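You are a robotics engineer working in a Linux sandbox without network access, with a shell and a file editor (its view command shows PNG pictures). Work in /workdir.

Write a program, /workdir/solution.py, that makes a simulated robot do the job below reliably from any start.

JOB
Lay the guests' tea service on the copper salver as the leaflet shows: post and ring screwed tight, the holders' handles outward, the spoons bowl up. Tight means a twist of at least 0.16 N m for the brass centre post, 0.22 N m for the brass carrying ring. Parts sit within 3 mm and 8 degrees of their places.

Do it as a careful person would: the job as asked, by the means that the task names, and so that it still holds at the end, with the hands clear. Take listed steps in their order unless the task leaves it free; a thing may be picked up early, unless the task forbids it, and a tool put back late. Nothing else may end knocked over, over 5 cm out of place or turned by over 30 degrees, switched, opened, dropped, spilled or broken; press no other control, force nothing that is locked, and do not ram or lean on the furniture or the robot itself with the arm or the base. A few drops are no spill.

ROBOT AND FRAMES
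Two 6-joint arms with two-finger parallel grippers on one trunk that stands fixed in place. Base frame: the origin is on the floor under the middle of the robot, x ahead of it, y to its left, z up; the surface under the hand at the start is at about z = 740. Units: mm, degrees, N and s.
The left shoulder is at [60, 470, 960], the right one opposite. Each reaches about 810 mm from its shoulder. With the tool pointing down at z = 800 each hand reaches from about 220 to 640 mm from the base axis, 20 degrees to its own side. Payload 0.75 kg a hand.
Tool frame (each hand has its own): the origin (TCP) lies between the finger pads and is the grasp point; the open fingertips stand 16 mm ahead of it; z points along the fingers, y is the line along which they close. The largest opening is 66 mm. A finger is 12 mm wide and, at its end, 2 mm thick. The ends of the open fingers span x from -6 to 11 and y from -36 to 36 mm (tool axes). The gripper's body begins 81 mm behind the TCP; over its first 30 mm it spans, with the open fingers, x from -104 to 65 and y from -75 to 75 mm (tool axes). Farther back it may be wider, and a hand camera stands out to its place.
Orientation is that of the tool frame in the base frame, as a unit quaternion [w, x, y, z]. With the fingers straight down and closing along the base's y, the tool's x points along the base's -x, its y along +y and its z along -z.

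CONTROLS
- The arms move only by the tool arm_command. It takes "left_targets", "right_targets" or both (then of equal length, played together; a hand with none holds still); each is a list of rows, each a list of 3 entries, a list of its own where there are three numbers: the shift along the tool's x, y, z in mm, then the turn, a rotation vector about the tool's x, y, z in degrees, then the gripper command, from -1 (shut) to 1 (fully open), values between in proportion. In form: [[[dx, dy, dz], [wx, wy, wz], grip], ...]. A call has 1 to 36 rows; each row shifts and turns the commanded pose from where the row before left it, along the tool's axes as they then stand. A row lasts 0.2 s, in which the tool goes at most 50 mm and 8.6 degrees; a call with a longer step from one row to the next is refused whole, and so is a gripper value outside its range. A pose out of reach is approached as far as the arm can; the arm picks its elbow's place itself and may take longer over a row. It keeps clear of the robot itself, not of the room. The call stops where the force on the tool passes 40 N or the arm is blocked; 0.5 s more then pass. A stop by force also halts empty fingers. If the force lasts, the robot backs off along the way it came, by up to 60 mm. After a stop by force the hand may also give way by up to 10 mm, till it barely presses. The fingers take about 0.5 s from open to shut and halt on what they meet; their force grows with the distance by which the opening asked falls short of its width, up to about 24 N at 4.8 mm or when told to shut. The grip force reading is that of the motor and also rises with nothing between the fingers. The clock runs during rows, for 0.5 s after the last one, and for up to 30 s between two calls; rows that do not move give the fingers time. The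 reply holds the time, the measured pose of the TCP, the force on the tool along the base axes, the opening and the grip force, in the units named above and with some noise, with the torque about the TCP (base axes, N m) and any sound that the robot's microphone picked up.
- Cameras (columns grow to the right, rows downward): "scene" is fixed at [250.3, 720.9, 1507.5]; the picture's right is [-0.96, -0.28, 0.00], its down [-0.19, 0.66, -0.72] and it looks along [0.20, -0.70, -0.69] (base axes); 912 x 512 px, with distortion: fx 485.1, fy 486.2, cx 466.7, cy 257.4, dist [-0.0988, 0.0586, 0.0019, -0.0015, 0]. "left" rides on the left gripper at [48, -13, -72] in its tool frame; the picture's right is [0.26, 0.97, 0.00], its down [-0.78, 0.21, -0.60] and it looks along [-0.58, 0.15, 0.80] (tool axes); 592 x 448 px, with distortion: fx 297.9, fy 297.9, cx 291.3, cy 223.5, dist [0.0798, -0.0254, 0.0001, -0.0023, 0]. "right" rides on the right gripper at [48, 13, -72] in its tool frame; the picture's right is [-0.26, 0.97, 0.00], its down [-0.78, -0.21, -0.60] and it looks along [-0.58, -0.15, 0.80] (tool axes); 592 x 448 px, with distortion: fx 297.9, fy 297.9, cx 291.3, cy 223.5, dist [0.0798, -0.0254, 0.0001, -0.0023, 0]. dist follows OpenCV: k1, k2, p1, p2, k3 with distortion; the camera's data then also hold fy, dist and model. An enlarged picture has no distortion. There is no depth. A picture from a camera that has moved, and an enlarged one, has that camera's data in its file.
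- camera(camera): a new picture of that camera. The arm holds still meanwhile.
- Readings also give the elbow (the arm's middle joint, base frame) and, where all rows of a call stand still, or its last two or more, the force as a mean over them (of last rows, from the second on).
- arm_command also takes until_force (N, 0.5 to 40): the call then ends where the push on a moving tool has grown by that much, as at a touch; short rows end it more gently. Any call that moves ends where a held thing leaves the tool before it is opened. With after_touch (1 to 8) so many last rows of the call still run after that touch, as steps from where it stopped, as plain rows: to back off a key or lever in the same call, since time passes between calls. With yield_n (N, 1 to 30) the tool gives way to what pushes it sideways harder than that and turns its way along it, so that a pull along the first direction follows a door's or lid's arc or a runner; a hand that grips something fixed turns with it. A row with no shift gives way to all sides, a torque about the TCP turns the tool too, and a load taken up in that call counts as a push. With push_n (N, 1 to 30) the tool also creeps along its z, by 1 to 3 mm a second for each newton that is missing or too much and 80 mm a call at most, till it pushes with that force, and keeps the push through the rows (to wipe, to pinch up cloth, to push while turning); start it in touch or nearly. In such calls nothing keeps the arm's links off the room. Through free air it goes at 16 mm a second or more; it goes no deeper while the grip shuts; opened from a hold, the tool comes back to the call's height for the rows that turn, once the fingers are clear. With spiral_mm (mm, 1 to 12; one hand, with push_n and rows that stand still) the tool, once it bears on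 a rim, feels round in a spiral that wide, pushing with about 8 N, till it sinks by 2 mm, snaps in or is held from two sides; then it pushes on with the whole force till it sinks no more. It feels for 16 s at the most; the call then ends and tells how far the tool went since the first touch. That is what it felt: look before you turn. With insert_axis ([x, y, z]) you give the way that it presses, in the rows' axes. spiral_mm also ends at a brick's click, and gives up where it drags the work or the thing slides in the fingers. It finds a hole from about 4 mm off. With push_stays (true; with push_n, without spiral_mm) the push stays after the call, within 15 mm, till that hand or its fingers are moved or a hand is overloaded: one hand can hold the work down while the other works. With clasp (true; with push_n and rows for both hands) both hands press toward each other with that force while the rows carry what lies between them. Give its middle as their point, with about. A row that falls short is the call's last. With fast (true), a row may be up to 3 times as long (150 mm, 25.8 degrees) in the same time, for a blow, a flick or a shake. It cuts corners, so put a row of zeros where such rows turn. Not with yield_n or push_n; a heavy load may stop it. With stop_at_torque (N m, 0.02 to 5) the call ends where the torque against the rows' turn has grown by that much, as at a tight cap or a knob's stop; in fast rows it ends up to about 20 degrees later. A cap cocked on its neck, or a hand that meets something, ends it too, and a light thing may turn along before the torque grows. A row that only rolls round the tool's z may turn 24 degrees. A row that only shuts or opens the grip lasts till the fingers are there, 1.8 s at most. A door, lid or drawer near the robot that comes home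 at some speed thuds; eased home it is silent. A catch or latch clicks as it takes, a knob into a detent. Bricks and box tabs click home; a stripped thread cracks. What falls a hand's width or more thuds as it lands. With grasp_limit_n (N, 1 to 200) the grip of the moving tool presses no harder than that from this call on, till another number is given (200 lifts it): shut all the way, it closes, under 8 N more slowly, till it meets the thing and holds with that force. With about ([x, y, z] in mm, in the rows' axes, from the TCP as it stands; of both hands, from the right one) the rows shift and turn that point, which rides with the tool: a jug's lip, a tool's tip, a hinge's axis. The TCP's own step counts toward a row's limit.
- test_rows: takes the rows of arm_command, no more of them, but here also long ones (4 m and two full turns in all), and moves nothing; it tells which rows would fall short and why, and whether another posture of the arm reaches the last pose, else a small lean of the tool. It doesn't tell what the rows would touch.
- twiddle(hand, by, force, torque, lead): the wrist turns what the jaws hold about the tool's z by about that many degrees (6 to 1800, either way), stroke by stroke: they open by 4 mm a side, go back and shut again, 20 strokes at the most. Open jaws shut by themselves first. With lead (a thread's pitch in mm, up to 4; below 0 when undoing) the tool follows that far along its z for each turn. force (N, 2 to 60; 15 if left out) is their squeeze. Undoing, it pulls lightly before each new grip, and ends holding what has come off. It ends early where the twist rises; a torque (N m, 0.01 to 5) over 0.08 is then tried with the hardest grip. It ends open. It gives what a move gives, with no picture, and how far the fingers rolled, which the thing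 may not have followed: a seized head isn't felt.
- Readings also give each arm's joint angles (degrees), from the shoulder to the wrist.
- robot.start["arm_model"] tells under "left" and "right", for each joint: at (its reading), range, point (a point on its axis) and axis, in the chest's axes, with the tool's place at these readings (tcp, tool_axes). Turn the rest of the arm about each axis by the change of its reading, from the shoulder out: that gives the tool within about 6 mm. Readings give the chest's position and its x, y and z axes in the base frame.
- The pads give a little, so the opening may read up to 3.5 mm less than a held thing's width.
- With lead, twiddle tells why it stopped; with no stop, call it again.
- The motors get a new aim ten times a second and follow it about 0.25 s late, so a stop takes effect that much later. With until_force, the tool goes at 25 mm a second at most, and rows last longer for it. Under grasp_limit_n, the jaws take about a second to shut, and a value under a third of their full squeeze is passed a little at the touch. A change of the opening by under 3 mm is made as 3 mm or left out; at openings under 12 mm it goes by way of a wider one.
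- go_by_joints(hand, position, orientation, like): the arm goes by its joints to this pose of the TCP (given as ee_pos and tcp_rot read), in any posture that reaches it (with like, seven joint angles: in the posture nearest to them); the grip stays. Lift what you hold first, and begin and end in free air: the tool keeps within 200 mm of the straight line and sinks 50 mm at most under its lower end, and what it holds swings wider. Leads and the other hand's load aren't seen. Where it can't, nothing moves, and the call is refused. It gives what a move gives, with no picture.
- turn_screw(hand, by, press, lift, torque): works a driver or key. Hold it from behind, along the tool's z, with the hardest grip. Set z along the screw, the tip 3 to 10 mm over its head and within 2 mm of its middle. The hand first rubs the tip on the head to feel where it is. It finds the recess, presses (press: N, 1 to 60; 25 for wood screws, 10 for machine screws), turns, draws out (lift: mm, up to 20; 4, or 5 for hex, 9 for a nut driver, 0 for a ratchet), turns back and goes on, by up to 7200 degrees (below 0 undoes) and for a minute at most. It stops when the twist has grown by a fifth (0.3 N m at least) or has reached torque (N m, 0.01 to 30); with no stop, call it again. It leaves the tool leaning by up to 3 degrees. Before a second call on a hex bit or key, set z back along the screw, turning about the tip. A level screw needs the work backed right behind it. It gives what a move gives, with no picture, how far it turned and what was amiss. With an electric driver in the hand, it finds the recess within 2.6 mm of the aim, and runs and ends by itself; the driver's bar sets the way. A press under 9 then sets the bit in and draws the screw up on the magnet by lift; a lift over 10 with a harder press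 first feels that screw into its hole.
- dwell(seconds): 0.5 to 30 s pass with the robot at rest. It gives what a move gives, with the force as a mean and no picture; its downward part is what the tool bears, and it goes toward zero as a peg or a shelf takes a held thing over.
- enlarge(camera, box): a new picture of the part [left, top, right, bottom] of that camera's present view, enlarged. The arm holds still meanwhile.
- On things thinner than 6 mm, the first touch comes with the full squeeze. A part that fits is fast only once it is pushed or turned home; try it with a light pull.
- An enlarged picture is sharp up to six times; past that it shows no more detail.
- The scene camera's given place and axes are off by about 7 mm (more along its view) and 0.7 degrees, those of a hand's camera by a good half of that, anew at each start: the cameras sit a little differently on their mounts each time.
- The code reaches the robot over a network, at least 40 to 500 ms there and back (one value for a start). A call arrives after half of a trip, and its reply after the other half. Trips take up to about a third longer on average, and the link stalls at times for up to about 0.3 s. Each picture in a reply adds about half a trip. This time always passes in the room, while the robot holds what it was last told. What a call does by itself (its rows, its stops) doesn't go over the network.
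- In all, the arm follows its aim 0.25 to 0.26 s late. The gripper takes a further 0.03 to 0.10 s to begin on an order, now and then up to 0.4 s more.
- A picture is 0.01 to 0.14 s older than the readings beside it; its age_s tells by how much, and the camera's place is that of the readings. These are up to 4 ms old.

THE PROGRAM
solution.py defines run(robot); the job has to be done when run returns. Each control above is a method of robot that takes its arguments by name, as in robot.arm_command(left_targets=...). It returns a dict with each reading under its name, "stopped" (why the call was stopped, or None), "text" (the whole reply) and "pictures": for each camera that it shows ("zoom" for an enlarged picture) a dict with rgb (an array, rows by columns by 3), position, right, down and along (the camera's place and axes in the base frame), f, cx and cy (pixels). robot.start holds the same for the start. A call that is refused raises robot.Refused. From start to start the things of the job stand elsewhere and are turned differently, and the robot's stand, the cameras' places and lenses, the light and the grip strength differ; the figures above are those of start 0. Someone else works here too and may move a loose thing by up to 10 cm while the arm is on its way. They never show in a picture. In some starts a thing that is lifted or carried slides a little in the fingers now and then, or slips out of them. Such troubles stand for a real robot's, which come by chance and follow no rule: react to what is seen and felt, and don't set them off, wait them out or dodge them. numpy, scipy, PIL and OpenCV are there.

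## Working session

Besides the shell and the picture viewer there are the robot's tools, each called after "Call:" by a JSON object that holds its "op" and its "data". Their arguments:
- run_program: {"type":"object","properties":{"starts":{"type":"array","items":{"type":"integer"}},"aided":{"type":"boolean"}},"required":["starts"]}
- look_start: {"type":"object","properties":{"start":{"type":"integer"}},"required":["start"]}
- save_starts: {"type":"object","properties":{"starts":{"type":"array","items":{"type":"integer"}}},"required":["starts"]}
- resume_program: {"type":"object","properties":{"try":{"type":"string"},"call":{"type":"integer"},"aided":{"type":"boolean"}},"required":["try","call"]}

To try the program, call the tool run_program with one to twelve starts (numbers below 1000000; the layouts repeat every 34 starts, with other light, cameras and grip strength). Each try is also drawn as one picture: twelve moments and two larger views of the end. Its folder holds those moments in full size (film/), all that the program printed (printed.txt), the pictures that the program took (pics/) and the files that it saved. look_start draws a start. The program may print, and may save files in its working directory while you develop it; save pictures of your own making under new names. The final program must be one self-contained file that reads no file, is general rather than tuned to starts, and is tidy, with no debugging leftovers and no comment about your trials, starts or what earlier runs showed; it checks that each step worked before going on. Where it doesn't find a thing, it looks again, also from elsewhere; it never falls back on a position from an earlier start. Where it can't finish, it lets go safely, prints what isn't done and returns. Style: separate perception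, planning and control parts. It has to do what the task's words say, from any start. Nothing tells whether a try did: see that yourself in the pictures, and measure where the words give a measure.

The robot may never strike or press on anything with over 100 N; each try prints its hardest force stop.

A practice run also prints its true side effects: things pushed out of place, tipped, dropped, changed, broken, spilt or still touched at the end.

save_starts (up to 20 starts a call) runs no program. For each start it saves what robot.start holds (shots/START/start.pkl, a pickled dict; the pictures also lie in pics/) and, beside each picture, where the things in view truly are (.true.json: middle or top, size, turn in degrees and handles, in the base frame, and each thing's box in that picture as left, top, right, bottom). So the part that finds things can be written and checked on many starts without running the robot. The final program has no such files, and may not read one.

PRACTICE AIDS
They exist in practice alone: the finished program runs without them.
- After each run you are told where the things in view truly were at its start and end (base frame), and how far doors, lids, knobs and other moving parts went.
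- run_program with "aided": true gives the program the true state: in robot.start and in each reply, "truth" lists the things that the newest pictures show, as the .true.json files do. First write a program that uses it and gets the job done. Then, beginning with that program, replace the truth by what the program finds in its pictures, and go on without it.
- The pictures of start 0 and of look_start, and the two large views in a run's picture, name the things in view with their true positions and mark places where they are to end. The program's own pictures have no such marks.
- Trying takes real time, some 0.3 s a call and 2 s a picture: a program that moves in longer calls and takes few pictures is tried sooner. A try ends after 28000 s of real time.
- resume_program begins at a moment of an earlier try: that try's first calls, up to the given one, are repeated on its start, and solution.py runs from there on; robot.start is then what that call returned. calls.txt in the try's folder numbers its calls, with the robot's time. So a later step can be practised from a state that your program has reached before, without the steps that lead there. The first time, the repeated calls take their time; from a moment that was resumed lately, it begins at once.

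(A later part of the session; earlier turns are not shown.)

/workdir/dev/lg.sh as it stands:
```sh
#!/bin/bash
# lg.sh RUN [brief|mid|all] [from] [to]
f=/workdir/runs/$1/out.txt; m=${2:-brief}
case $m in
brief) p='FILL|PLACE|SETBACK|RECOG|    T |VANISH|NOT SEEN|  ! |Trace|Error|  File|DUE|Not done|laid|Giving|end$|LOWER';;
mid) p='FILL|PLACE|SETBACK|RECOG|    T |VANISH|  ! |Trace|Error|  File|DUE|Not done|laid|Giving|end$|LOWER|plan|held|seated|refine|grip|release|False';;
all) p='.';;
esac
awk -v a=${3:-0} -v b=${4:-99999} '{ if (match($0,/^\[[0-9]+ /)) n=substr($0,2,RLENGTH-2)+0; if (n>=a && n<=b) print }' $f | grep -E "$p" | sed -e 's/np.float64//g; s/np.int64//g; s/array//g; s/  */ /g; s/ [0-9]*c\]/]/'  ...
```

Call:
{"op": "run_program", "data": {"starts": [52,53,54,55,56,57]}}

```text
start 52: the program ran to its end; ended at 1964 s after 1082 calls; force stops 0; side effects: none; picture: runs/036_start52/film.png
truly, at the start (base frame, mm): copper service salver middle [435.0, 70.0, 774.0], turned -90.0 degrees; copper sugar dish middle [333.0, -135.0, 769.0], turned -90.0 degrees; copper glass holder middle [316.0, 277.0, 774.0], turned 90.0 degrees; blue-rimmed tea glass middle [289.0, 514.0, 765.0], turned 0.0 degrees; copper glass lid middle [337.0, -225.0, 770.0], turned 169.0 degrees; guest spoon middle [577.0, -65.0, 804.0], turned -90.0 degrees; copper glass holder middle [402.0, 277.0, 774.0], turned 90.0 degrees; blue-rimmed tea glass middle [402.0, 385.0, 795.0], turned -90.0 degrees; copper glass lid middle [371.0, -334.0, 758.0], turned -100.0 degrees; guest spoon middle [577.0, -107.0, 804.0], turned -90.0 degrees; copper glass holder middle [488.0, 277.0, 774.0], turned 90.0 degrees; blue-rimmed tea glass middle [488.0, 385.0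, 795.0], turned -90.0 degrees; copper glass lid middle [474.0, -329.0, 758.0], turned 74.0 degrees; guest spoon middle [577.0, -149.0, 804.0], turned -90.0 degrees; copper glass holder middle [574.0, 277.0, 774.0], turned 90.0 degrees; blue-rimmed tea glass middle [574.0, 385.0, 795.0], turned -90.0 degrees
truly, at the end (base frame, mm): copper service salver middle [442.0, 70.0, 774.0], turned -93.0 degrees; copper sugar dish middle [442.0, 70.0, 861.0], turned 28.0 degrees; copper glass holder middle [350.0, 74.0, 778.0], turned 177.0 degrees; blue-rimmed tea glass middle [362.0, 72.0, 811.0], turned -128.0 degrees; copper glass lid middle [444.0, 149.0, 866.0], turned 64.0 degrees; guest spoon middle [509.0, 134.0, 808.0], turned -116.0 degrees; copper glass holder middle [446.0, 162.0, 778.0], turned 87.0 degrees; blue-rimmed tea glass middle [520.0, 65.0, 811.0], turned -116.0 degrees; copper glass lid middle [519.0, 66.0, 866.0], turned -146.0 degrees; guest spoon middle [379.0, 139.0, 808.0], turned -121.0 degrees; copper glass holder middle [437.0, -22.0, 778.0], turned -90.0 degrees; blue-rimmed tea glass middle [445.0, 150.0, 811.0], turned -6.0 degrees; copper glass lid middle [437.0, -10.0, 866.0], turned 146.0 degrees; guest spoon middle [503.0, -1.0, 808.0], turned -74.0 degrees; copper glass holder middle [533.0, 66.0, 778.0], turned 2.0 degrees; blue-rimmed tea glass middle [438.0, -11.0, 811.0], turned -121.0 degrees

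start 53: the program ran to its end; ended at 1613 s after 966 calls; force stops 0; side effects: none; picture: runs/036_start53/film.png
truly, at the start (base frame, mm): copper service salver middle [435.0, 170.0, 774.0], turned -90.0 degrees; copper sugar dish middle [377.0, -26.0, 769.0], turned 89.0 degrees; copper glass holder middle [316.0, 377.0, 774.0], turned 90.0 degrees; blue-rimmed tea glass middle [316.0, 485.0, 795.0], turned -90.0 degrees; copper glass lid middle [265.0, -141.0, 765.0], turned -97.0 degrees; guest spoon middle [577.0, 35.0, 804.0], turned -90.0 degrees; copper glass holder middle [402.0, 377.0, 774.0], turned 90.0 degrees; blue-rimmed tea glass middle [402.0, 485.0, 795.0], turned -90.0 degrees; copper glass lid middle [348.0, -154.0, 770.0], turned -12.0 degrees; guest spoon middle [577.0, -7.0, 804.0], turned -90.0 degrees; copper glass holder middle [488.0, 377.0, 774.0], turned 90.0 degrees; blue-rimmed tea glass middle [488.0, 485.0, 795.0], turned -90.0 degrees; copper glass lid middle [495.0, -227.0, 758.0], turned 17.0 degrees; guest spoon middle [577.0, -49.0, 804.0], turned -90.0 degrees; copper glass holder middle [574.0, 377.0, 774.0], turned 90.0 degrees; blue-rimmed tea glass middle [574.0, 485.0, 795.0], turned -90.0 degrees
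truly, at the end (base frame, mm): copper service salver middle [441.0, 167.0, 774.0], turned -91.0 degrees; copper sugar dish middle [442.0, 167.0, 861.0], turned -175.0 degrees; copper glass holder middle [533.0, 166.0, 778.0], turned 0.0 degrees; blue-rimmed tea glass middle [522.0, 166.0, 811.0], turned -109.0 degrees; copper glass lid middle [440.0, 87.0, 866.0], turned 110.0 degrees; guest spoon middle [378.0, 235.0, 808.0], turned -74.0 degrees; copper glass holder middle [440.0, 75.0, 778.0], turned -90.0 degrees; blue-rimmed tea glass middle [441.0, 87.0, 811.0], turned 179.0 degrees; copper glass lid middle [523.0, 166.0, 866.0], turned -36.0 degrees; guest spoon middle [506.0, 233.0, 808.0], turned -105.0 degrees; copper glass holder middle [442.0, 259.0, 778.0], turned 89.0 degrees; blue-rimmed tea glass middle [360.0, 169.0, 811.0], turned 88.0 degrees; copper glass lid middle [442.0, 247.0, 866.0], turned -59.0 degrees; copper glass holder middle [350.0, 168.0, 778.0], turned -176.0 degrees; blue-rimmed tea glass middle [442.0, 247.0, 811.0], turned 55.0 degrees; copper glass lid middle [360.0, 169.0, 866.0], turned -83.0 degrees

start 54: the program ran to its end; ended at 2059 s after 1102 calls; force stops 0; side effects: none; picture: runs/036_start54/film.png
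truly, at the start (base frame, mm): copper service salver middle [385.0, 70.0, 774.0], turned -90.0 degrees; copper sugar dish middle [265.0, -121.0, 769.0], turned 64.0 degrees; copper glass holder middle [266.0, 277.0, 774.0], turned 90.0 degrees; blue-rimmed tea glass middle [237.0, 460.0, 783.0], turned 117.0 degrees; copper glass lid middle [246.0, -238.0, 770.0], turned 47.0 degrees; guest spoon middle [527.0, -65.0, 804.0], turned -90.0 degrees; copper glass holder middle [352.0, 277.0, 774.0], turned 90.0 degrees; blue-rimmed tea glass middle [352.0, 385.0, 795.0], turned -90.0 degrees; copper glass lid middle [352.0, -248.0, 770.0], turned -90.0 degrees; guest spoon middle [527.0, -107.0, 804.0], turned -90.0 degrees; copper glass holder middle [438.0, 277.0, 774.0], turned 90.0 degrees; blue-rimmed tea glass middle [438.0, 385.0, 795.0], turned -90.0 degrees; copper glass lid middle [438.0, -248.0, 770.0], turned -90.0 degrees; copper glass holder middle [524.0, 277.0, 774.0], turned 90.0 degrees; blue-rimmed tea glass middle [524.0, 385.0, 795.0], turned -90.0 degrees; copper glass lid middle [404.0, -335.0, 758.0], turned 177.0 degrees
truly, at the end (base frame, mm): copper service salver middle [392.0, 69.0, 774.0], turned -90.0 degrees; copper sugar dish middle [393.0, 69.0, 861.0], turned 10.0 degrees; copper glass holder middle [391.0, -22.0, 778.0], turned -90.0 degrees; blue-rimmed tea glass middle [393.0, 149.0, 811.0], turned 169.0 degrees; copper glass lid middle [472.0, 69.0, 866.0], turned -89.0 degrees; guest spoon middle [462.0, 135.0, 808.0], turned -102.0 degrees; copper glass holder middle [393.0, 160.0, 778.0], turned 90.0 degrees; blue-rimmed tea glass middle [473.0, 68.0, 811.0], turned 91.0 degrees; copper glass lid middle [393.0, 148.0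, 866.0], turned 157.0 degrees; guest spoon middle [324.0, 138.0, 808.0], turned -132.0 degrees; copper glass holder middle [301.0, 70.0, 778.0], turned 180.0 degrees; blue-rimmed tea glass middle [391.0, -11.0, 811.0], turned -132.0 degrees; copper glass lid middle [390.0, -10.0, 866.0], turned 164.0 degrees; guest spoon middle [325.0, 5.0, 808.0], turned 174.0 degrees; copper glass holder middle [483.0, 68.0, 778.0], turned 0.0 degrees; blue-rimmed tea glass middle [313.0, 70.0, 811.0], turned -164.0 degrees

start 55: the program ran to its end; ended at 2434 s after 1279 calls; force stops 0; side effects: none; picture: runs/036_start55/film.png
truly, at the start (base frame, mm): copper service salver middle [485.0, 70.0, 774.0], turned -90.0 degrees; copper sugar dish middle [383.0, -135.0, 769.0], turned -90.0 degrees; copper glass holder middle [336.0, 254.0, 774.0], turned 96.0 degrees; blue-rimmed tea glass middle [349.0, 357.0, 795.0], turned 13.0 degrees; guest spoon middle [627.0, -65.0, 804.0], turned -90.0 degrees; copper glass holder middle [452.0, 277.0, 774.0], turned 90.0 degrees; blue-rimmed tea glass middle [452.0, 385.0, 795.0], turned -90.0 degrees; copper glass lid middle [571.0, -339.0, 758.0], turned -134.0 degrees; guest spoon middle [627.0, -107.0, 804.0], turned -90.0 degrees; copper glass holder middle [538.0, 277.0, 774.0], turned 90.0 degrees; blue-rimmed tea glass middle [659.0, 477.0, 783.0], turned 180.0 degrees; copper glass lid middle [456.0, -309.0, 765.0], turned 31.0 degrees; guest spoon middle [627.0, -149.0, 804.0], turned -90.0 degrees; copper glass holder middle [624.0, 277.0, 774.0], turned 90.0 degrees; blue-rimmed tea glass middle [624.0, 385.0, 795.0], turned -90.0 degrees; copper glass lid middle [624.0, -248.0, 770.0],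 turned -90.0 degrees
truly, at the end (base frame, mm): copper service salver middle [461.0, 90.0, 774.0], turned -89.0 degrees; copper sugar dish middle [461.0, 90.0, 861.0], turned 2.0 degrees; copper glass holder middle [459.0, 182.0, 778.0], turned 90.0 degrees; blue-rimmed tea glass middle [459.0, 170.0, 811.0], turned 163.0 degrees; copper glass lid middle [464.0, 10.0, 866.0], turned 166.0 degrees; guest spoon middle [526.0, 158.0, 808.0], turned 62.0 degrees; copper glass holder middle [368.0, 88.0, 778.0], turned -178.0 degrees; blue-rimmed tea glass middle [381.0, 89.0, 811.0], turned 154.0 degrees; copper glass lid middle [458.0, 170.0, 866.0], turned -126.0 degrees; guest spoon middle [395.0, 153.0, 808.0], turned -138.0 degrees; copper glass holder middle [552.0, 91.0, 778.0], turned 0.0 degrees; blue-rimmed tea glass middle [463.0, 9.0, 811.0], turned 83.0 degrees; copper glass lid middle [539.0, 92.0, 866.0], turned -159.0 degrees; guest spoon middle [531.0, 24.0, 808.0], turned -90.0 degrees; copper glass holder middle [463.0, -2.0, 778.0], turned -89.0 degrees; blue-rimmed tea glass middle [540.0, 91.0, 811.0], turned -152.0 degrees

start 56: the program ran to its end; ended at 2948 s after 1336 calls; force stops 2, the hardest at 54 N; side effects: none; picture: runs/036_start56/film.png
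truly, at the start (base frame, mm): copper service salver middle [435.0, 170.0, 774.0], turned -90.0 degrees; copper sugar dish middle [333.0, -35.0, 769.0], turned -90.0 degrees; copper glass holder middle [316.0, 377.0, 774.0], turned 90.0 degrees; blue-rimmed tea glass middle [244.0, 597.0, 765.0], turned 20.0 degrees; copper glass lid middle [294.0, -177.0, 770.0], turned 120.0 degrees; guest spoon middle [577.0, 35.0, 804.0], turned -90.0 degrees; copper glass holder middle [402.0, 377.0, 774.0], turned 90.0 degrees; blue-rimmed tea glass middle [402.0, 485.0, 795.0], turned -90.0 degrees; copper glass lid middle [383.0, -244.0, 758.0], turned 68.0 degrees; guest spoon middle [577.0, -7.0, 804.0], turned -90.0 degrees; copper glass holder middle [488.0, 377.0, 774.0], turned 90.0 degrees; blue-rimmed tea glass middle [488.0, 485.0, 795.0], turned -90.0 degrees; copper glass lid middle [488.0, -148.0, 770.0], turned -90.0 degrees; guest spoon middle [577.0, -49.0, 804.0], turned -90.0 degrees; copper glass holder middle [574.0, 377.0, 774.0], turned 90.0 degrees; blue-rimmed tea glass middle [574.0, 485.0, 795.0], turned -90.0 degrees
truly, at the end (base frame, mm): copper service salver middle [443.0, 162.0, 774.0], turned -91.0 degrees; copper sugar dish middle [443.0, 162.0, 861.0], turned 110.0 degrees; copper glass holder middle [374.0, 316.0, 774.0], turned 159.0 degrees; blue-rimmed tea glass middle [364.0, 164.0, 811.0], turned -35.0 degrees; copper glass lid middle [387.0, 310.0, 862.0], turned -98.0 degrees; guest spoon middle [375.0, 230.0, 808.0], turned -78.0 degrees; copper glass holder middle [440.0, 71.0, 778.0], turned -91.0 degrees; blue-rimmed tea glass middle [386.0, 311.0, 807.0], turned 58.0 degrees; copper glass lid middle [442.0, 83.0, 866.0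], turned 150.0 degrees; guest spoon middle [509.0, 228.0, 808.0], turned -104.0 degrees; copper glass holder middle [446.0, 254.0, 778.0], turned 87.0 degrees; blue-rimmed tea glass middle [441.0, 82.0, 811.0], turned -31.0 degrees; copper glass lid middle [446.0, 241.0, 866.0], turned 31.0 degrees; guest spoon middle [507.0, 94.0, 808.0], turned -92.0 degrees; copper glass holder middle [352.0, 165.0, 778.0], turned 179.0 degrees; blue-rimmed tea glass middle [446.0, 242.0, 811.0], turned -36.0 degrees

start 57: the program ran to its end; ended at 2294 s after 1146 calls; force stops 0; side effects: none; picture: runs/036_start57/film.png
truly, at the start (base frame, mm): copper service salver middle [435.0, 20.0, 774.0], turned -90.0 degrees; copper sugar dish middle [303.0, -176.0, 769.0], turned 139.0 degrees; copper glass holder middle [316.0, 227.0, 774.0], turned 90.0 degrees; blue-rimmed tea glass middle [276.0, 411.0, 783.0], turned 111.0 degrees; copper glass lid middle [316.0, -298.0, 770.0], turned -90.0 degrees; guest spoon middle [577.0, -115.0, 804.0], turned -90.0 degrees; copper glass holder middle [402.0, 227.0, 774.0], turned 90.0 degrees; blue-rimmed tea glass middle [402.0, 335.0, 795.0], turned -90.0 degrees; copper glass lid middle [400.0, -378.0, 758.0], turned -35.0 degrees; guest spoon middle [577.0, -157.0, 804.0], turned -90.0 degrees; copper glass holder middle [488.0, 227.0, 774.0], turned 90.0 degrees; blue-rimmed tea glass middle [488.0, 335.0, 795.0], turned -90.0 degrees; copper glass lid middle [568.0, -376.0, 758.0], turned -3.0 degrees; guest spoon middle [577.0, -199.0, 804.0], turned -90.0 degrees; copper glass holder middle [574.0, 227.0, 774.0], turned 90.0 degrees; blue-rimmed tea glass middle [574.0, 335.0, 795.0], turned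 -90.0 degrees
truly, at the end (base frame, mm): copper service salver middle [412.0, 45.0, 774.0], turned -89.0 degrees; copper sugar dish middle [413.0, 45.0, 861.0], turned -172.0 degrees; copper glass holder middle [320.0, 43.0, 778.0], turned -178.0 degrees; blue-rimmed tea glass middle [492.0, 48.0, 811.0], turned -49.0 degrees; copper glass lid middle [492.0, 48.0, 866.0], turned 150.0 degrees; guest spoon middle [477.0, 117.0, 808.0], turned 1.0 degrees; copper glass holder middle [415.0, -47.0, 778.0], turned -88.0 degrees; blue-rimmed tea glass middle [415.0, -35.0, 811.0], turned -2.0 degrees; copper glass lid middle [414.0, -35.0, 866.0], turned 43.0 degrees; guest spoon middle [344.0, 109.0, 808.0], turned -134.0 degrees; copper glass holder middle [410.0, 137.0, 778.0], turned 91.0 degrees; blue-rimmed tea glass middle [410.0, 125.0, 811.0], turned 34.0 degrees; copper glass lid middle [332.0, 44.0, 866.0], turned 57.0 degrees; guest spoon middle [477.0, -20.0, 808.0], turned -78.0 degrees; copper glass holder middle [503.0, 48.0, 778.0], turned 0.0 degrees; blue-rimmed tea glass middle [331.0, 43.0, 811.0], turned 152.0 degrees
```

```bash
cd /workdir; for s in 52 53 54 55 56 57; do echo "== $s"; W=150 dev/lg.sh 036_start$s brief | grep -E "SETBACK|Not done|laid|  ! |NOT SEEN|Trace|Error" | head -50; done
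```

```text
== 52
[422 676s] SETBACK the holder doesn't sit in its place
[435 695s] SETBACK the left arm was stopped: stopped in row 5 (left hand): the held thing left the tool; the commanded pose is now the measured one
[900 1564s] held spoon NOT SEEN sup 0.75 pre 1.08 [82. 34.] gap 3.7
[928 1623s] SETBACK the right arm was stopped: stopped in row 3 (right hand): the held thing left the tool; the commanded pose is now the measured one
[1054 1870s] held spoon NOT SEEN sup 0.7 pre 0.83 [82. 15.] gap 3.7
The service is laid.
== 53
[877 1435s] held spoon NOT SEEN sup 0.71 pre 0.59 [18.] gap 3.8
[939 1543s] held spoon NOT SEEN sup 0.75 pre 0.99 [73. 11.] gap 3.8
The service is laid.
== 54
[504 817s] SETBACK the holder doesn't sit in its place
[984 1762s] SETBACK the spoon isn't where it was
[1101 2036s] SETBACK there is no holder to be had
[1101 2036s] SETBACK there is no holder to be had
[1101 2036s] SETBACK there is no holder to be had
[1101 2036s] SETBACK there is no holder to be had
[1101 2036s] SETBACK there is no holder to be had
[1101 2036s] SETBACK there is no holder to be had
[1101 2036s] SETBACK there is no holder to be had
[1101 2036s] SETBACK there is no holder to be had
[1101 2036s] SETBACK there is no holder to be had
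Not done: 1 x holder
== 55
[448 696s] SETBACK the holder doesn't sit in its place
[473 735s] SETBACK the holder doesn't sit in its place
[554 906s] SETBACK the holder doesn't sit in its place
[612 1005s] SETBACK the glass isn't where it was
[1008 1791s] held spoon NOT SEEN sup 0.74 pre 1.06 [86. 36.] gap 3.8
[1023 1819s] held spoon NOT SEEN sup 0.67 pre 0.97 [101. 30.] gap 3.8
[1047 1885s] held spoon NOT SEEN sup 0.52 pre 0.4 [21.] gap 3.5
[1068 1937s] held spoon NOT SEEN sup 0.56 pre 0.59 [30. 13.] gap 3.5
[1115 2049s] held spoon NOT SEEN sup 0.69 pre 0.98 [72. 25.] gap 3.8
[1163 2155s] held spoon NOT SEEN sup 0.74 pre 1.11 [62. 32.] gap 3.5
[1188 2205s] held spoon NOT SEEN sup 0.74 pre 0.56 [16.] gap 4.5
[1213 2254s] SETBACK the spoon isn't where it was
[1230 2289s] SETBACK the spoon doesn't come up
The service is laid.
== 56
[431 675s] SETBACK the holder isn't where it was
[491 786s] SETBACK the holder doesn't sit in its place
[586 971s] SETBACK the glass doesn't sit in its place
[597 996s] SETBACK the fingers didn't close on the glass
[979 1722s] held spoon NOT SEEN sup 0.78 pre 0.68 [21.] gap 3.8
[1108 2026s] SETBACK the holder isn't where it was
[1221 2425s] SETBACK the holder isn't where it was
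[1250 2539s] SETBACK the holder isn't where it was
[1276 2641s] SETBACK the salver isn't where it was
[1282 2688s] SETBACK the holder isn't where it was
[1303 2770s] SETBACK the left arm was stopped: stopped in row 3 (left hand): the force on the tool passed its limit at 54 N (the readings are from aft
[1307 2809s] SETBACK the holder isn't where it was
[1330 2901s] SETBACK the left arm was stopped: stopped in row 5 (left hand): the force on the tool passed its limit at 50 N (the readings are from aft
[1334 2939s] SETBACK the holder isn't where it was
Not done: 1 x holder
== 57
[411 714s] SETBACK the holder isn't where it was
[473 846s] SETBACK the holder doesn't sit in its place
[557 1019s] SETBACK the holder doesn't sit in its place
[867 1660s] held spoon NOT SEEN sup 0.72 pre 1.02 [98. 27.] gap 4.5
[1009 1954s] held spoon NOT SEEN sup 0.46 pre 0.28 [9.] gap 3.3
[1031 1994s] held spoon NOT SEEN sup 0.56 pre 0.89 [91. 16.] gap 3.3
The service is laid.
```

```bash
cd /workdir; for s in 52 54 55 56 57; do echo "== $s"; W=150 dev/lg.sh 036_start$s brief | grep -E "PLACE holder|the holder|FILL inspect" | head -30; done
```

```text
== 52
[422 676s] PLACE holder None off [-0.4 -0.8 -0.6] tilt 0.1 yaw -9
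[422 676s] SETBACK the holder doesn't sit in its place
[452 735s] PLACE holder None off [ 0.3 -1.1 -0.3] tilt 0.2 yaw -46
[477 794s] PLACE holder None off [108.5 -93.2 -3.7] tilt 0.2 yaw 122
[505 841s] PLACE holder 0 off [-0.5 -0.7 -1.8] tilt 2.6 yaw 3
[530 887s] PLACE holder 3 off [-0.2 -0.4 -0.4] tilt 0.1 yaw 1
[557 936s] PLACE holder 1 off [-0.9 -1.9 0.7] tilt 3.2 yaw -2
[585 986s] PLACE holder 2 off [-0.4 0.4 -0.6] tilt 0.2 yaw -1
[585 986s] FILL inspect
[606 1038s] PLACE holder 0 off [-0.2 -0.2 0.1] tilt 0.2 yaw 3
[606 1038s] PLACE holder 3 off [-0.2 -0.7 0.3] tilt 0.2 yaw 3
[606 1038s] PLACE holder 1 off [-0.3 -0.7 0. ] tilt 0.2 yaw -1
[606 1038s] PLACE holder 2 off [-0.6 0.4 0.1] tilt 0.1 yaw -1
[1060 1880s] FILL inspect
[1080 1940s] PLACE holder 0 off [-0.8 -0. 0.7] tilt 0.2 yaw 6
[1080 1940s] PLACE holder 3 off [-0.5 -0.5 0.3] tilt 0.4 yaw 3
[1080 1940s] PLACE holder 1 off [ 0.8 -0.1 0.1] tilt 0.1 yaw 0
[1080 1940s] PLACE holder 2 off [-0.4 0.7 0.2] tilt 0.3 yaw -0
== 54
[470 754s] PLACE holder 0 off [ 0.3 -0.3 -0.5] tilt 0.1 yaw 1
[504 817s] PLACE holder None off [-0.2 0.6 -0.3] tilt 0.0 yaw -180
[504 817s] SETBACK the holder doesn't sit in its place
[537 879s] PLACE holder None off [117.6 -98.5 -4.2] tilt 0.3 yaw 0
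[565 921s] PLACE holder 3 off [ 1.2 -0.2 -1.6] tilt 3.0 yaw -0
[595 978s] PLACE holder 2 off [-0.2 0.8 -0.7] tilt 0.2 yaw 0
[624 1026s] PLACE holder 1 off [-0.4 -1. -0.2] tilt 2.8 yaw -5
[624 1026s] FILL inspect
[642 1069s] PLACE holder 0 off [ 0.1 -1.3 0.4] tilt 0.2 yaw -0
[642 1069s] PLACE holder 3 off [ 0.7 -0.2 -0.1] tilt 0.3 yaw 0
[642 1069s] PLACE holder 2 off [-0.4 0.5 0.1] tilt 0.2 yaw 0
[642 1069s] PLACE holder 1 off [-1. -0.4 0.2] tilt 0.4 yaw -1
[1078 1954s] FILL inspect
[1101 2036s] PLACE holder None off [-0.2 -0.8 0.4] tilt 0.4 yaw 8
[1101 2036s] PLACE holder 3 off [-0.5 0.3 0.3] tilt 0.1 yaw 0
[1101 2036s] PLACE holder 2 off [-0.8 0.3 0.4] tilt 0.2 yaw 1
[1101 2036s] PLACE holder 1 off [-0.8 -0.1 0.8] tilt 0.2 yaw -1
== 55
[448 696s] PLACE holder None off [ 0.1 0.3 -1.1] tilt 3.9 yaw -10
[448 696s] SETBACK the holder doesn't sit in its place
[473 735s] PLACE holder None off [-0.8 -3.1 -0.3] tilt 0.2 yaw -152
[473 735s] SETBACK the holder doesn't sit in its place
[495 801s] PLACE holder None off [123.8 -76.8 -3.5] tilt 0.7 yaw 47
[525 858s] PLACE holder 0 off [ 0.6 0.5 -0.3] tilt 0.3 yaw -1
[554 906s] PLACE holder None off [-0.7 0.5 -0.6] tilt 0.2 yaw 103
[554 906s] SETBACK the holder doesn't sit in its place
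[580 945s] PLACE holder None off [133.5 -75. -3.8] tilt 0.5 yaw 120
[607 990s] PLACE holder 3 off [ 0. 1.2 -0.3] tilt 0.1 yaw -1
[643 1056s] PLACE holder 1 off [ 0.4 -0.4 -0.2] tilt 0.2 yaw -1
[669 1104s] PLACE holder 2 off [-0.1 -1.4 -0.8] tilt 2.1 yaw 1
[669 1104s] FILL inspect
[688 1162s] PLACE holder None off [ 1. -0.2 -0.3] tilt 0.5 yaw -10
[688 1162s] PLACE holder 3 off [-0.3 1.1 -0.6] tilt 0.6 yaw -0
[688 1162s] PLACE holder 1 off [ 0.7 -0.9 -0.2] tilt 0.4 yaw -1
[688 1162s] PLACE holder 2 off [ 0.4 -0.6 -0.5] tilt 0.3 yaw 0
[710 1208s] PLACE holder 0 off [ 0. -0.1 0.1] tilt 0.6 yaw -1
[710 1208s] FILL inspect
[729 1261s] PLACE holder 3 off [-0.6 1.2 0.2] tilt 0.1 yaw -3
[729 1261s] PLACE holder 1 off [ 0.2 -0.8 -0.1] tilt 0.4 yaw -0
[729 1261s] PLACE holder 2 off [-0.2 -0.5 -0.2] tilt 0.4 yaw 1
[729 1261s] PLACE holder 0 off [ 0. -0.2 0.1] tilt 0.7 yaw -2
[1259 2350s] FILL inspect
[1277 2407s] PLACE holder 3 off [-0.1 1.2 0.2] tilt 0.2 yaw -0
[1277 2407s] PLACE holder 1 off [ 0.7 -0.5 0.3] tilt 0.2 yaw -1
[1277 2407s] PLACE holder 2 off [-0.1 -0.3 0.3] tilt 0.2 yaw 1
[1277 2407s] PLACE holder 0 off [-0.2 0.2 0.1] tilt 0.3 yaw -2
== 56
[427 665s] PLACE holder 0 off [ 0.1 0.1 -0.4] tilt 0.3 yaw -1
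[431 675s] SETBACK the holder isn't where it was
[468 745s] PLACE holder 3 off [ 0.1 -0.7 -0.6] tilt 3.2 yaw -1
[491 786s] PLACE holder None off [-0.1 -1.4 -0.1] tilt 2.9 yaw -5
[491 786s] SETBACK the holder doesn't sit in its place
[516 828s] PLACE holder 1 off [-1.5 -0.3 -0.5] tilt 0.1 yaw -2
[543 882s] PLACE holder 2 off [-0.4 0.7 -0.9] tilt 0.2 yaw 0
[543 882s] FILL inspect
[562 928s] PLACE holder 0 off [0.1 0.6 0.1] tilt 0.2 yaw -1
[562 928s] PLACE holder 3 off [-0.5 0. -0. ] tilt 0.2 yaw 0
[562 928s] PLACE holder 1 off [-0.3 0. 0.1] tilt 0.1 yaw -2
[562 928s] PLACE holder 2 off [-0.5 0.5 0.2] tilt 0.3 yaw 0
[1056 1875s] FILL inspect
[1076 1936s] PLACE holder None off [ 1.2 -0.1 0. ] tilt 0.2 yaw -171
[1076 1936s] PLACE holder 3 off [-0.4 -0.1 0.1] tilt 0.2 yaw 1
[1076 1936s] PLACE holder 1 off [-0. 0.1 0.3] tilt 0.4 yaw -2
[1076 1936s] PLACE holder 2 off [-0.5 0.1 0.2] tilt 0.2 yaw 2
[1108 2026s] SETBACK the holder isn't where it was
[1221 2425s] SETBACK the holder isn't where it was
[1250 2539s] SETBACK the holder isn't where it was
[1282 2688s] SETBACK the holder isn't where it was
[1307 2809s] SETBACK the holder isn't where it was
[1334 2939s] SETBACK the holder isn't where it was
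== 57
[411 714s] SETBACK the holder isn't where it was
[446 780s] PLACE holder 0 off [-0.1 0.7 -0.6] tilt 0.1 yaw -2
[473 846s] PLACE holder None off [127.5 -74.4 -4.4] tilt 0.1 yaw -60
[473 846s] SETBACK the holder doesn't sit in its place
[500 909s] PLACE holder 3 off [-0.6 0.3 -0.4] tilt 0.1 yaw 0
[529 969s] PLACE holder 2 off [-0.7 1. -0.5] tilt 0.2 yaw 0
[557 1019s] PLACE holder None off [ 0.5 -0. -0.3] tilt 0.2 yaw -6
[557 1019s] SETBACK the holder doesn't sit in its place
[581 1063s] PLACE holder 1 off [-0.4 -0.9 -0.1] tilt 0.1 yaw -0
[581 1063s] FILL inspect
[599 1112s] PLACE holder 0 off [-0.3 0.8 -0.1] tilt 0.1 yaw -2
[599 1112s] PLACE holder 3 off [-0.6 0.4 -0.2] tilt 0.2 yaw 0
[599 1112s] PLACE holder 2 off [-0.5 0.4 -0.1] tilt 0.3 yaw -1
[599 1112s] PLACE holder 1 off [ 0.1 -0.8 0.2] tilt 0.2 yaw 0
[1080 2100s] FILL inspect
[1098 2157s] PLACE holder 0 off [-0. 0.7 0.4] tilt 0.4 yaw -2
[1098 2157s] PLACE holder 3 off [-0.6 -0.2 -0. ] tilt 0.1 yaw -1
[1098 2157s] PLACE holder 2 off [-0.2 -0.8 0.1] tilt 0.3 yaw -0
[1098 2157s] PLACE holder 1 off [ 0.3 -0.5 0.4] tilt 0.3 yaw -1
[1124 2221s] FILL inspect
[1145 2274s] PLACE holder 0 off [-0.4 0.5 0.3] tilt 0.3 yaw -1
[1145 2274s] PLACE holder 3 off [-0.3 0.3 0.2] tilt 0.2 yaw -0
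[1145 2274s] PLACE holder 2 off [-0. -0.9 0.1] tilt 0.0 yaw -0
[1145 2274s] PLACE holder 1 off [ 0.3 -0.3 0.1] tilt 0.1 yaw -1
```

```bash
cd /workdir; W=190 dev/lg.sh 036_start56 mid 1085 1240 | grep -v "grip [0-9]" | head -110
```

```text
[1095 1998s] held holder change [-0.1 0.2 0.7 0.2 0.2 -0.1] foot [ 2.3 -0.2 49.9] dfoot [0.1 0.1 0.6] [527.4 164. 769.9] t0.3 y-153 sup 0.71 pre 1.1 [297.] gap 55.5
[1095 1998s] release (None, '[347.3 368.9 752. ] t0.0 y0', ([-0. , -0.01, -1. ]))
[1099 2015s] locate left False mat [442.54 169.72 0.28 5.89 -3.67 -0.98] trim [ 0. 0. 0. 0. 0. -0.] tool [344. 369. 814.]
[1099 2015s] held holder change [ 0.1 -0.1 -0. -0.3 -0. 0.2] foot [ 2.4 -0. 49.9] dfoot [ 0.1 0.2 -0. ] [346. 368.9 763.6] t0.4 y-0 sup 0.49 pre 0.77 [501.] gap 55.5
[1099 2015s] release (None, '[347.3 368.9 752. ] t0.0 y0', ([-0., -0., -1.]))
[1103 2021s] LOWER short 0.5
[1108 2026s] refine holder [347.3 369.3 752.2] t0.3 y1 moved [-0.1 0.1 -0.4] sup 0.36 pre 0.55 [414.]
[1108 2026s] SETBACK the holder isn't where it was
[1115 2046s] seated holder [528.3 165.2 756. ] t0.0 y-1 moved [0. 0. 0.] sup 0.0 pre 0.0 [0. 0. 0.]
[1115 2046s] refine holder [346.1 369.8 751.9] t0.4 y77 moved [-1.1 0.5 -0.1] sup 0.38 pre 0.61 [257. 286. 284.]
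[1115 2046s] RECOGNISE [-174.22 119.89] [-14.22 279.89] 0.88 True 3 views; missing ['holder']
[1127 2079s] seated holder [526.8 164.7 755.9] t0.1 y-31 moved [-1.4 -0.7 -0.1] sup 0.36 pre 0.4 [ 0. 0. 0. 56. 0. 14. 38. 66. 0.]
[1127 2079s] refine holder [345.9 370.2 751.9] t0.4 y77 moved [ 0.9 -1.4 -0.1] sup 0.39 pre 0.62 [257. 286. 284.]
[1127 2079s] refine holder [348.1 366.3 794.6] t179.9 y2 moved [-0.9 -1.3 -0. ] sup 0.23 pre 0.36 [205. 188. 218.]
[1127 2079s] RECOGNISE [-244.22 49.89] [ 55.78 349.89] 0.8 True 9 views; missing ['holder']
[1163 2175s] seated holder [527.3 166. 756.2] t0.2 y-85 moved [-0.6 0.4 0.2] sup 0.24 pre 0.25 [ 0. 0. 0. 54. 0. 14. 32. 74. 0. 114. 157. 0. 55. 155. 0. 35. 151. 0. 0. 0. 0. 0.]
[1163 2175s] refine holder [345.7 370.5 751.9] t0.5 y77 moved [ 0.6 1.5 -0.1] sup 0.4 pre 0.63 [257. 286. 284.]
[1163 2175s] refine holder [ 666. -245.1 768.9] t89.6 y0 moved [-1.5 1.5 0.9] sup 0.4 pre 0.59 [151. 202.]
[1163 2175s] refine holder [346. 369.7 794.7] t179.8 y10 moved [0.9 0.6 0.1] sup 0.29 pre 0.43 [206. 188. 217.]
[1163 2175s] RECOGNISE [-200. -445.] [262. 485.] 0.85 True 22 views; missing ['holder']
[1192 2276s] seated holder [527. 165.6 756.5] t0.1 y-84 moved [-0.8 -0.2 0.5] sup 0.23 pre 0.21 [ 0. 0. 0. 52. 0. 14. 32. 73. 0. 115. 155. 0. 58. 153. 0. 36. 152. 0. 0. 0. 0. 0. 111. 81. 17.
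[1192 2276s] refine holder [345.6 370.7 751.9] t0.3 y75 moved [ 0.6 1.5 -0.1] sup 0.39 pre 0.62 [258. 288. 285.]
[1192 2276s] refine holder [345.9 368.8 794.5] t179.8 y7 moved [ 0.9 -0.5 -0.1] sup 0.27 pre 0.4 [204. 191. 216.]
[1192 2276s] RECOGNISE [-200. -445.] [262. 485.] 0.78 True 32 views; missing ['holder']
[1217 2382s] seated holder [526.8 165.8 756.6] t0.0 y-85 moved [-0.9 -0. 0.6] sup 0.24 pre 0.22 [ 0. 0. 0. 54. 0. 14. 32. 73. 0. 116. 156. 0. 58. 153. 0. 36. 151. 0. 0. 0. 0. 0. 110. 80. 16.
[1217 2382s] refine holder [345.5 370.9 751.9] t0.5 y77 moved [ 0.6 1.5 -0.1] sup 0.39 pre 0.62 [257. 286. 284.]
[1217 2382s] RECOGNISE [-200. -445.] [262. 485.] 0.7 True 42 views; missing [] 
 T holder [346. 371. 773.] t0 None
[1217 2382s] FILL holder 0
[1217 2382s] plan ('holder', '[345.5 370.9 751.9] t0.5 y77', 'left', (0.0), ([394.4 , 394.28, 752. ]))
[1218 2418s] grip ((72), 'w', (56.), ([347.68, 373.28, 787.87]), ([-0.01, -0.01, -1. ]))
[1221 2425s] refine holder [346. 371. 751.9] t0.2 y98 moved [ 0.6 0.1 -0. ] sup 0.24 pre 0.41 [492.]
[1221 2425s] SETBACK the holder isn't where it was
[1229 2442s] seated holder [529.1 163.6 756.1] t0.0 y-96 moved [ 1.4 -2.3 0.1] sup 0.39 pre 0.25 [ 0. 0. 21.]
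[1229 2442s] refine holder [346.2 371.2 751.9] t0.4 y151 moved [ 0.7 0.2 -0.1] sup 0.46 pre 0.77 [269. 286. 322.]
[1229 2442s] refine holder [348.3 369.2 794.6] t179.8 y4 moved [ 2.8 -1.8 0. ] sup 0.3 pre 0.51 [203. 204. 238.]
[1229 2442s] RECOGNISE [-175.25 120.63] [-15.25 280.63] 0.88 True 3 views; missing ['holder']
```

```bash
cd /workdir; grep -n -i "holder\|HANDLE" src/b_models.py src/d_planning.py | head -40; sed -n '/^def make_holder/,/^def /p' src/b_models.py; cat dev/show.py
```

```text
src/b_models.py:248:def make_holder():
src/b_models.py:251:    handle = [rod(a, b, 2.4) for a, b in zip(bends, bends[1:])]
src/b_models.py:254:    return Kind("holder", 4, [Piece(body + [(26.4, 42), (25.5, 40.7), (25.5, 13), (0, 13)])] + handle,
src/b_models.py:256:                bulk=[Piece(body + [(25.4, 42)])] + handle)
src/b_models.py:321:POST, DISH, RING, HOLDER = make_post(), make_dish(), make_ring(), make_holder()
src/b_models.py:324:LAYOUT = {POST: shift(z=[12]), DISH: shift(z=[92]), RING: shift(z=[126]), HOLDER: SEATS, GLASS: SEATS @ shift(z=13),
src/b_models.py:330:HANDLE_EDGES = np.array([(x, y, 40, 1, 0, 0, 1) for x in np.arange(30, 48) for y in (-2.4, 2.4)])
src/d_planning.py:239:FEET = {HOLDER: 20.0, GLASS: 17.5, LID: 29.0}
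src/d_planning.py:241:DEPTHS = {POST: 10.0, DISH: 44.0, RING: 10.0, HOLDER: 7.0, GLASS: 22.0, LID: 6.0, SPOON: 40.0}
src/d_planning.py:249:    poses, below = world.calibration.salver() @ LAYOUT[kind], {GLASS: HOLDER, LID: GLASS}.get(kind)
src/d_planning.py:253:    spins = np.zeros(1) if kind is HOLDER else circle(24 if kind.period else 48)
src/d_planning.py:494:    """The postures from which a hand's camera best shows the handle of a spoon at a pose, looking along `across`."""
src/d_planning.py:495:    handle = carry(pose, np.linspace(0, 50, 8)[:, None] * UP)
src/d_planning.py:496:    cameras, postures = viewpoints(clutter, hand, np.tile(handle[0], (10000, 1)), (0.6, 1.05), (260, 460))
src/d_planning.py:497:    rays = cameras[:, :3, 3] - handle[0]
src/d_planning.py:501:        merits[i] *= 1.1 - np.any([shape.hides(carry(inverse(at), handle), carry(inverse(at), cameras[i, :3, 3]))
def make_holder():
    body = [(0, 0), (20, 0), (20, 9.2), (28, 9.2), (28, 42)]
    bends = [(28, 16.8), (43.8, 18.4), (48.3, 22.7), (48.3, 35.8), (43.8, 40.2), (28, 39.1)]
    handle = [rod(a, b, 2.4) for a, b in zip(bends, bends[1:])]
    walls = [Site([26.7 * np.cos(a), 26.7 * np.sin(a), 37], 2.6, [a, a + np.pi], 6, 1.5, 1.0, slack=3.0, spare=13)
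             for a in np.outer([1, -1], [90, 120, 135, 145, 150, 155, 160]).ravel() * DEG]
    return Kind("holder", 4, [Piece(body + [(26.4, 42), (25.5, 40.7), (25.5, 13), (0, 13)])] + handle,
                [Site((0, 0, 31), 56, circle(24)), Site((0, 0, 36), 56, circle(24), 6, 0.4)] + walls, (0, 90, 180), 2 * np.pi,
                bulk=[Piece(body + [(25.4, 42)])] + handle)


def make_glass():
from rp import *
r=sys.argv[1]; ims=[]; k=float(os.environ.get('K',1.3))
for n in sys.argv[2:]:
    w,v,held=look(r,int(n)); items=world_items(w)
    if held:
        ih=fit_held(w,[v],*held); items.append((held[0].shape,v.tool@(held[1] if ih is None else ih),(0,0,255) if ih is None else (0,255,255)))
    im=overlay(v,v.rgb,[] if os.environ.get('RAW') else items,k); cv2.putText(im,n,(5,25),0,.9,(0,0,255),2); ims.append(im)
montage(ims,'/workdir/v/m.png',int(os.environ.get('C',2)))
```

```bash
cd /workdir; for a in "52 395 425" "54 470 505" "55 420 475" "55 525 555" "57 529 558"; do set -- $a; echo "== $a"; W=170 dev/lg.sh 036_start$1 mid $2 $3 | grep -E "holder|release"; done
```

```text
== 52 395 425
[395 621s] FILL holder 0
[395 621s] plan ('holder', '[577.3 261.2 752.3] t0.1 y90', 'left', (3.2), None)
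[400 640s] refine holder [575.8 264.2 755.3] t4.3 y93 moved [-1.5 2.9 3. ] sup 0.82 pre 1.38 [323.]
[403 645s] refine holder [576.5 264. 753.5] t3.0 y93 moved [ 0.7 -0.2 -1.8] sup 0.84 pre 1.37 [267.]
[408 653s] held holder change [ 1.3 0.3 1.5 -1.6 -0.2 3.5] foot [-17.2 -26.6 42.8] dfoot [2.9 0.3 2.2] [577.4 260.2 762.5] t3.8 y89 sup 0.85 pre 1.35 [212.] gap 2.7
[408 653s] release (0, '[523.4 68.3 756. ] t0.0 y-1', ([-0.27, -0.42, -0.86]))
[412 663s] held holder change [-1.3 0.2 1.1 0.3 1.2 0.9] foot [-17.2 -26.9 44.2] dfoot [-0. -0.3 1.3] [523.1 65.3 776. ] t2.2 y-2 sup 0.78 pre 1.21 [208.] gap 2.4
[412 663s] release (0, '[523.4 68.3 756. ] t0.0 y-1', ([-0.27, -0.41, -0.87]))
[422 676s] seated holder [523. 65.8 755.4] t0.1 y-11 moved [ 0.6 1.6 -0.7] sup 0.71 pre 1.16 [326.]
[422 676s] PLACE holder None off [-0.4 -0.8 -0.6] tilt 0.1 yaw -9
[422 676s] SETBACK the holder doesn't sit in its place
[422 676s] FILL holder 0
[422 676s] plan ('holder', '[523. 65.8 755.4] t0.1 y-11', 'left', (3.9), None)
== 54 470 505
[470 754s] seated holder [467. 64.5 755.5] t0.1 y-0 moved [ 0.1 -0.2 -0.3] sup 0.78 pre 1.28 [446.]
[470 754s] PLACE holder 0 off [ 0.3 -0.3 -0.5] tilt 0.1 yaw 1
[470 754s] FILL holder 3
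[470 754s] plan ('holder', '[261.3 260.5 751.9] t0.3 y90', 'left', (1.8), None)
[474 768s] refine holder [259.7 261.2 752.1] t0.1 y90 moved [-1.6 0.8 0.2] sup 0.74 pre 1.26 [400.]
[477 772s] refine holder [259.8 261.3 752.2] t0.1 y92 moved [0.1 0.1 0.1] sup 0.73 pre 1.26 [466.]
[482 779s] held holder change [ 0.2 0.3 -0.6 -0. -0.1 -0.2] foot [23.9 0.1 39.3] dfoot [ 0.1 0.2 -0.6] [260.1 261.1 764.2] t0.4 y90 sup 0.78 pre 1.21 [478.] gap 55.2
[482 779s] release (3, '[385.9 -14.4 756. ] t0.0 y-91', ([ 0.5 , 0.28, -0.82]))
[486 794s] held holder change [ 0.8 -0.1 0.6 -1.9 -2.5 -2.7] foot [23. 0.3 40.8] dfoot [-0.9 0.2 1.5] [388.2 -11.9 773.8] t2.7 y-87 sup 0.7 pre 1.1 [482.] gap 55.2
[486 794s] release (3, '[386.1 -14.4 756. ] t0.0 y-91', ([ 0.48, 0.24, -0.84]))
[488 797s] held holder change [-0.1 -0. 0.2 -0.3 -0.2 -0.3] foot [22.8 0.4 41. ] dfoot [-0.3 0.1 0.2] [387.2 -12.5 770.8] t0.5 y-90 sup 0.8 pre 1.2 [482.] gap 55.2
[488 797s] release (3, '[386.1 -14.4 756. ] t0.0 y-91', ([ 0.48, 0.23, -0.85]))
[504 817s] seated holder [387. -14.2 755.7] t0.0 y90 moved [-0.1 -0.3 -0.2] sup 0.78 pre 1.23 [394.]
[504 817s] PLACE holder None off [-0.2 0.6 -0.3] tilt 0.0 yaw -180
[504 817s] SETBACK the holder doesn't sit in its place
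[504 817s] FILL holder 3
[504 817s] plan ('holder', '[387. -14.2 755.7] t0.0 y90', 'right', (4.6), ([ 286.65, -130.38, 752. ]))
== 55 420 475
[422 660s] refine holder [635.3 267. 751.3] t3.5 y92 moved [ 0.6 0.1 -0.8] sup 0.69 pre 1.24 [339.]
[428 669s] held holder change [-1.4 0.2 3.9 -1. 1.9 6.8] foot [ -5.4 -26.8 49.3] dfoot [3.3 0.3 4.6] [635.3 264.4 758.2] t2.2 y89 sup 0.61 pre 1.09 [326.] gap 2.8
[428 669s] release (0, '[554.2 97.8 757.7] t5.0 y2', ([-0.14, -0.26, -0.96]))
[432 678s] held holder change [ 0. 0.1 -0.4 0.1 -0.7 -0.1] foot [ -6. -26.8 48.8] dfoot [-0.6 0. -0.5] [559.4 102.9 777. ] t4.7 y3 sup 0.76 pre 1.21 [330.] gap 2.8
[432 678s] release (0, '[554.1 97.6 757.7] t5.0 y2', ([-0.15, -0.27, -0.95]))
[448 696s] seated holder [552.6 96. 755. ] t3.9 y-8 moved [-0.7 0.3 0.5] sup 0.55 pre 1.0 [326.]
[448 696s] PLACE holder None off [ 0.1 0.3 -1.1] tilt 3.9 yaw -10
[448 696s] SETBACK the holder doesn't sit in its place
[448 696s] FILL holder 0
[448 696s] plan ('holder', '[552.6 96. 755. ] t3.9 y-8', 'left', (4.8), None)
[452 708s] refine holder [551.9 96.5 755.5] t0.4 y-4 moved [-0.7 0.5 0.5] sup 0.56 pre 1.06 [365.]
[455 712s] refine holder [552.1 96.3 755.8] t0.3 y-0 moved [ 0.2 -0.1 0.3] sup 0.58 pre 1.02 [381.]
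[463 723s] held holder change [-0.7 -0.2 0.6 1.4 -0.7 2.2] foot [33.4 25.7 31.8] dfoot [-2. 0.3 1.7] [551.7 94.3 774.9] t0.9 y-6 sup 0.46 pre 0.84 [350.] gap 4.2
[463 723s] release (0, '[552. 96.9 756. ] t0.0 y2', ([-0.22, -0.73, -0.65]))
[465 726s] held holder change [-0. 0.4 -0.5 1. 0.5 -0.1] foot [33.7 25.6 31.4] dfoot [ 0.3 -0.2 -0.4] [551.3 98.4 773.3] t1.1 y1 sup 0.52 pre 0.9 [350.] gap 3.8
[465 726s] release (0, '[551.9 96.9 756. ] t0.0 y2', ([-0.2 , -0.74, -0.64]))
[473 735s] seated holder [550.8 93.9 755.7] t0.2 y-150 moved [-0.2 -1.6 -1.3] sup 0.53 pre 0.97 [338.]
[473 735s] PLACE holder None off [-0.8 -3.1 -0.3] tilt 0.2 yaw -152
[473 735s] SETBACK the holder doesn't sit in its place
[473 735s] FILL holder 0
[473 735s] plan ('holder', '[550.8 93.9 755.7] t0.2 y-150', 'left', (3.1), ([ 399.95, -112.21, 752. ]))
== 55 525 555
[525 858s] seated holder [552.6 96.5 755.7] t0.3 y-0 moved [ 1.5 1.7 -0.4] sup 0.42 pre 0.91 [288.]
[525 858s] PLACE holder 0 off [ 0.6 0.5 -0.3] tilt 0.3 yaw -1
[525 858s] FILL holder 3
[525 858s] plan ('holder', '[ 400.2 -111.5 752.5] t0.7 y-41', 'right', (0.3), None)
[530 873s] refine holder [ 401.9 -113.7 754. ] t5.8 y-49 moved [ 1.7 -2.2 1.5] sup 0.6 pre 1.07 [452.]
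[533 878s] refine holder [ 398.2 -112.2 751.6] t0.1 y52 moved [-3.7 1.5 -2.4] sup 0.65 pre 1.18 [468.]
[539 886s] held holder change [0.1 0.3 0.3 2.3 2.1 2.3] foot [-5.7 -1.3 34.4] dfoot [ 1.4 -1.3 0.5] [ 399.2 -112.8 762.2] t2.2 y-50 sup 0.62 pre 0.97 [496.] gap 55.6
[539 886s] release (3, '[473.7 14.2 756. ] t0.0 y-89', ([ 0.11, 0.29, -0.95]))
[543 893s] held holder change [ 0.1 -0. -0.1 -1.2 1. 0.8] foot [-5. -0.7 34.3] dfoot [ 0.7 0.6 -0. ] [474. 16.7 774.6] t1.5 y-90 sup 0.63 pre 0.94 [495.] gap 55.6
[543 893s] release (3, '[473.1 14. 756. ] t0.0 y-89', ([ 0.09, 0.28, -0.96]))
[554 906s] seated holder [472.9 14.5 755.4] t0.2 y14 moved [-0.7 0.2 -1. ] sup 0.68 pre 1.21 [391.]
[554 906s] PLACE holder None off [-0.7 0.5 -0.6] tilt 0.2 yaw 103
[554 906s] SETBACK the holder doesn't sit in its place
[554 906s] FILL holder 3
[554 906s] plan ('holder', '[472.9 14.5 755.4] t0.2 y14', 'right', (4.9), ([ 399.9 , -124.24, 752. ]))
== 57 529 558
[529 969s] seated holder [330.6 38.9 755.5] t0.2 y-179 moved [-0. -0.4 -0.7] sup 0.78 pre 1.28 [390.]
[529 969s] PLACE holder 2 off [-0.7 1. -0.5] tilt 0.2 yaw 0
[529 969s] FILL holder 1
[529 969s] plan ('holder', '[488.7 208.5 752.2] t0.1 y90', 'left', (0.6), None)
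[533 982s] refine holder [489.2 206.8 752.3] t3.6 y90 moved [ 0.5 -1.7 0.1] sup 0.76 pre 1.31 [411.]
[536 986s] refine holder [489.6 207. 752. ] t2.9 y90 moved [ 0.4 0.3 -0.3] sup 0.67 pre 1.21 [501.]
[542 996s] held holder change [ 0.3 0.1 0.6 -1.3 -5.1 0.5] foot [-7.4 1.2 46.6] dfoot [-3.9 1.1 0.1] [487.1 209.7 763.2] t1.7 y89 sup 0.68 pre 1.14 [553.] gap 55.2
[542 996s] release (1, '[409.6 120.1 756. ] t0.0 y91', ([ 0.03, -0.26, -0.97]))
[546 1004s] held holder change [-0. -0.1 -0. -0.6 0.2 -0.2] foot [-7.2 1.6 46.5] dfoot [ 0.2 0.4 -0. ] [409.5 120.9 774.9] t0.7 y91 sup 0.7 pre 1.14 [556.] gap 55.2
[546 1004s] release (1, '[409.3 120. 756. ] t0.0 y91', ([ 0.04, -0.26, -0.97]))
[557 1019s] seated holder [408.8 120.5 755.7] t0.2 y85 moved [ 1.4 -0.5 0. ] sup 0.67 pre 1.15 [386.]
[557 1019s] PLACE holder None off [ 0.5 -0. -0.3] tilt 0.2 yaw -6
[557 1019s] SETBACK the holder doesn't sit in its place
[557 1019s] FILL holder 1
[557 1019s] plan ('holder', '[408.8 120.5 755.7] t0.2 y85', 'left', (0.8), None)
```

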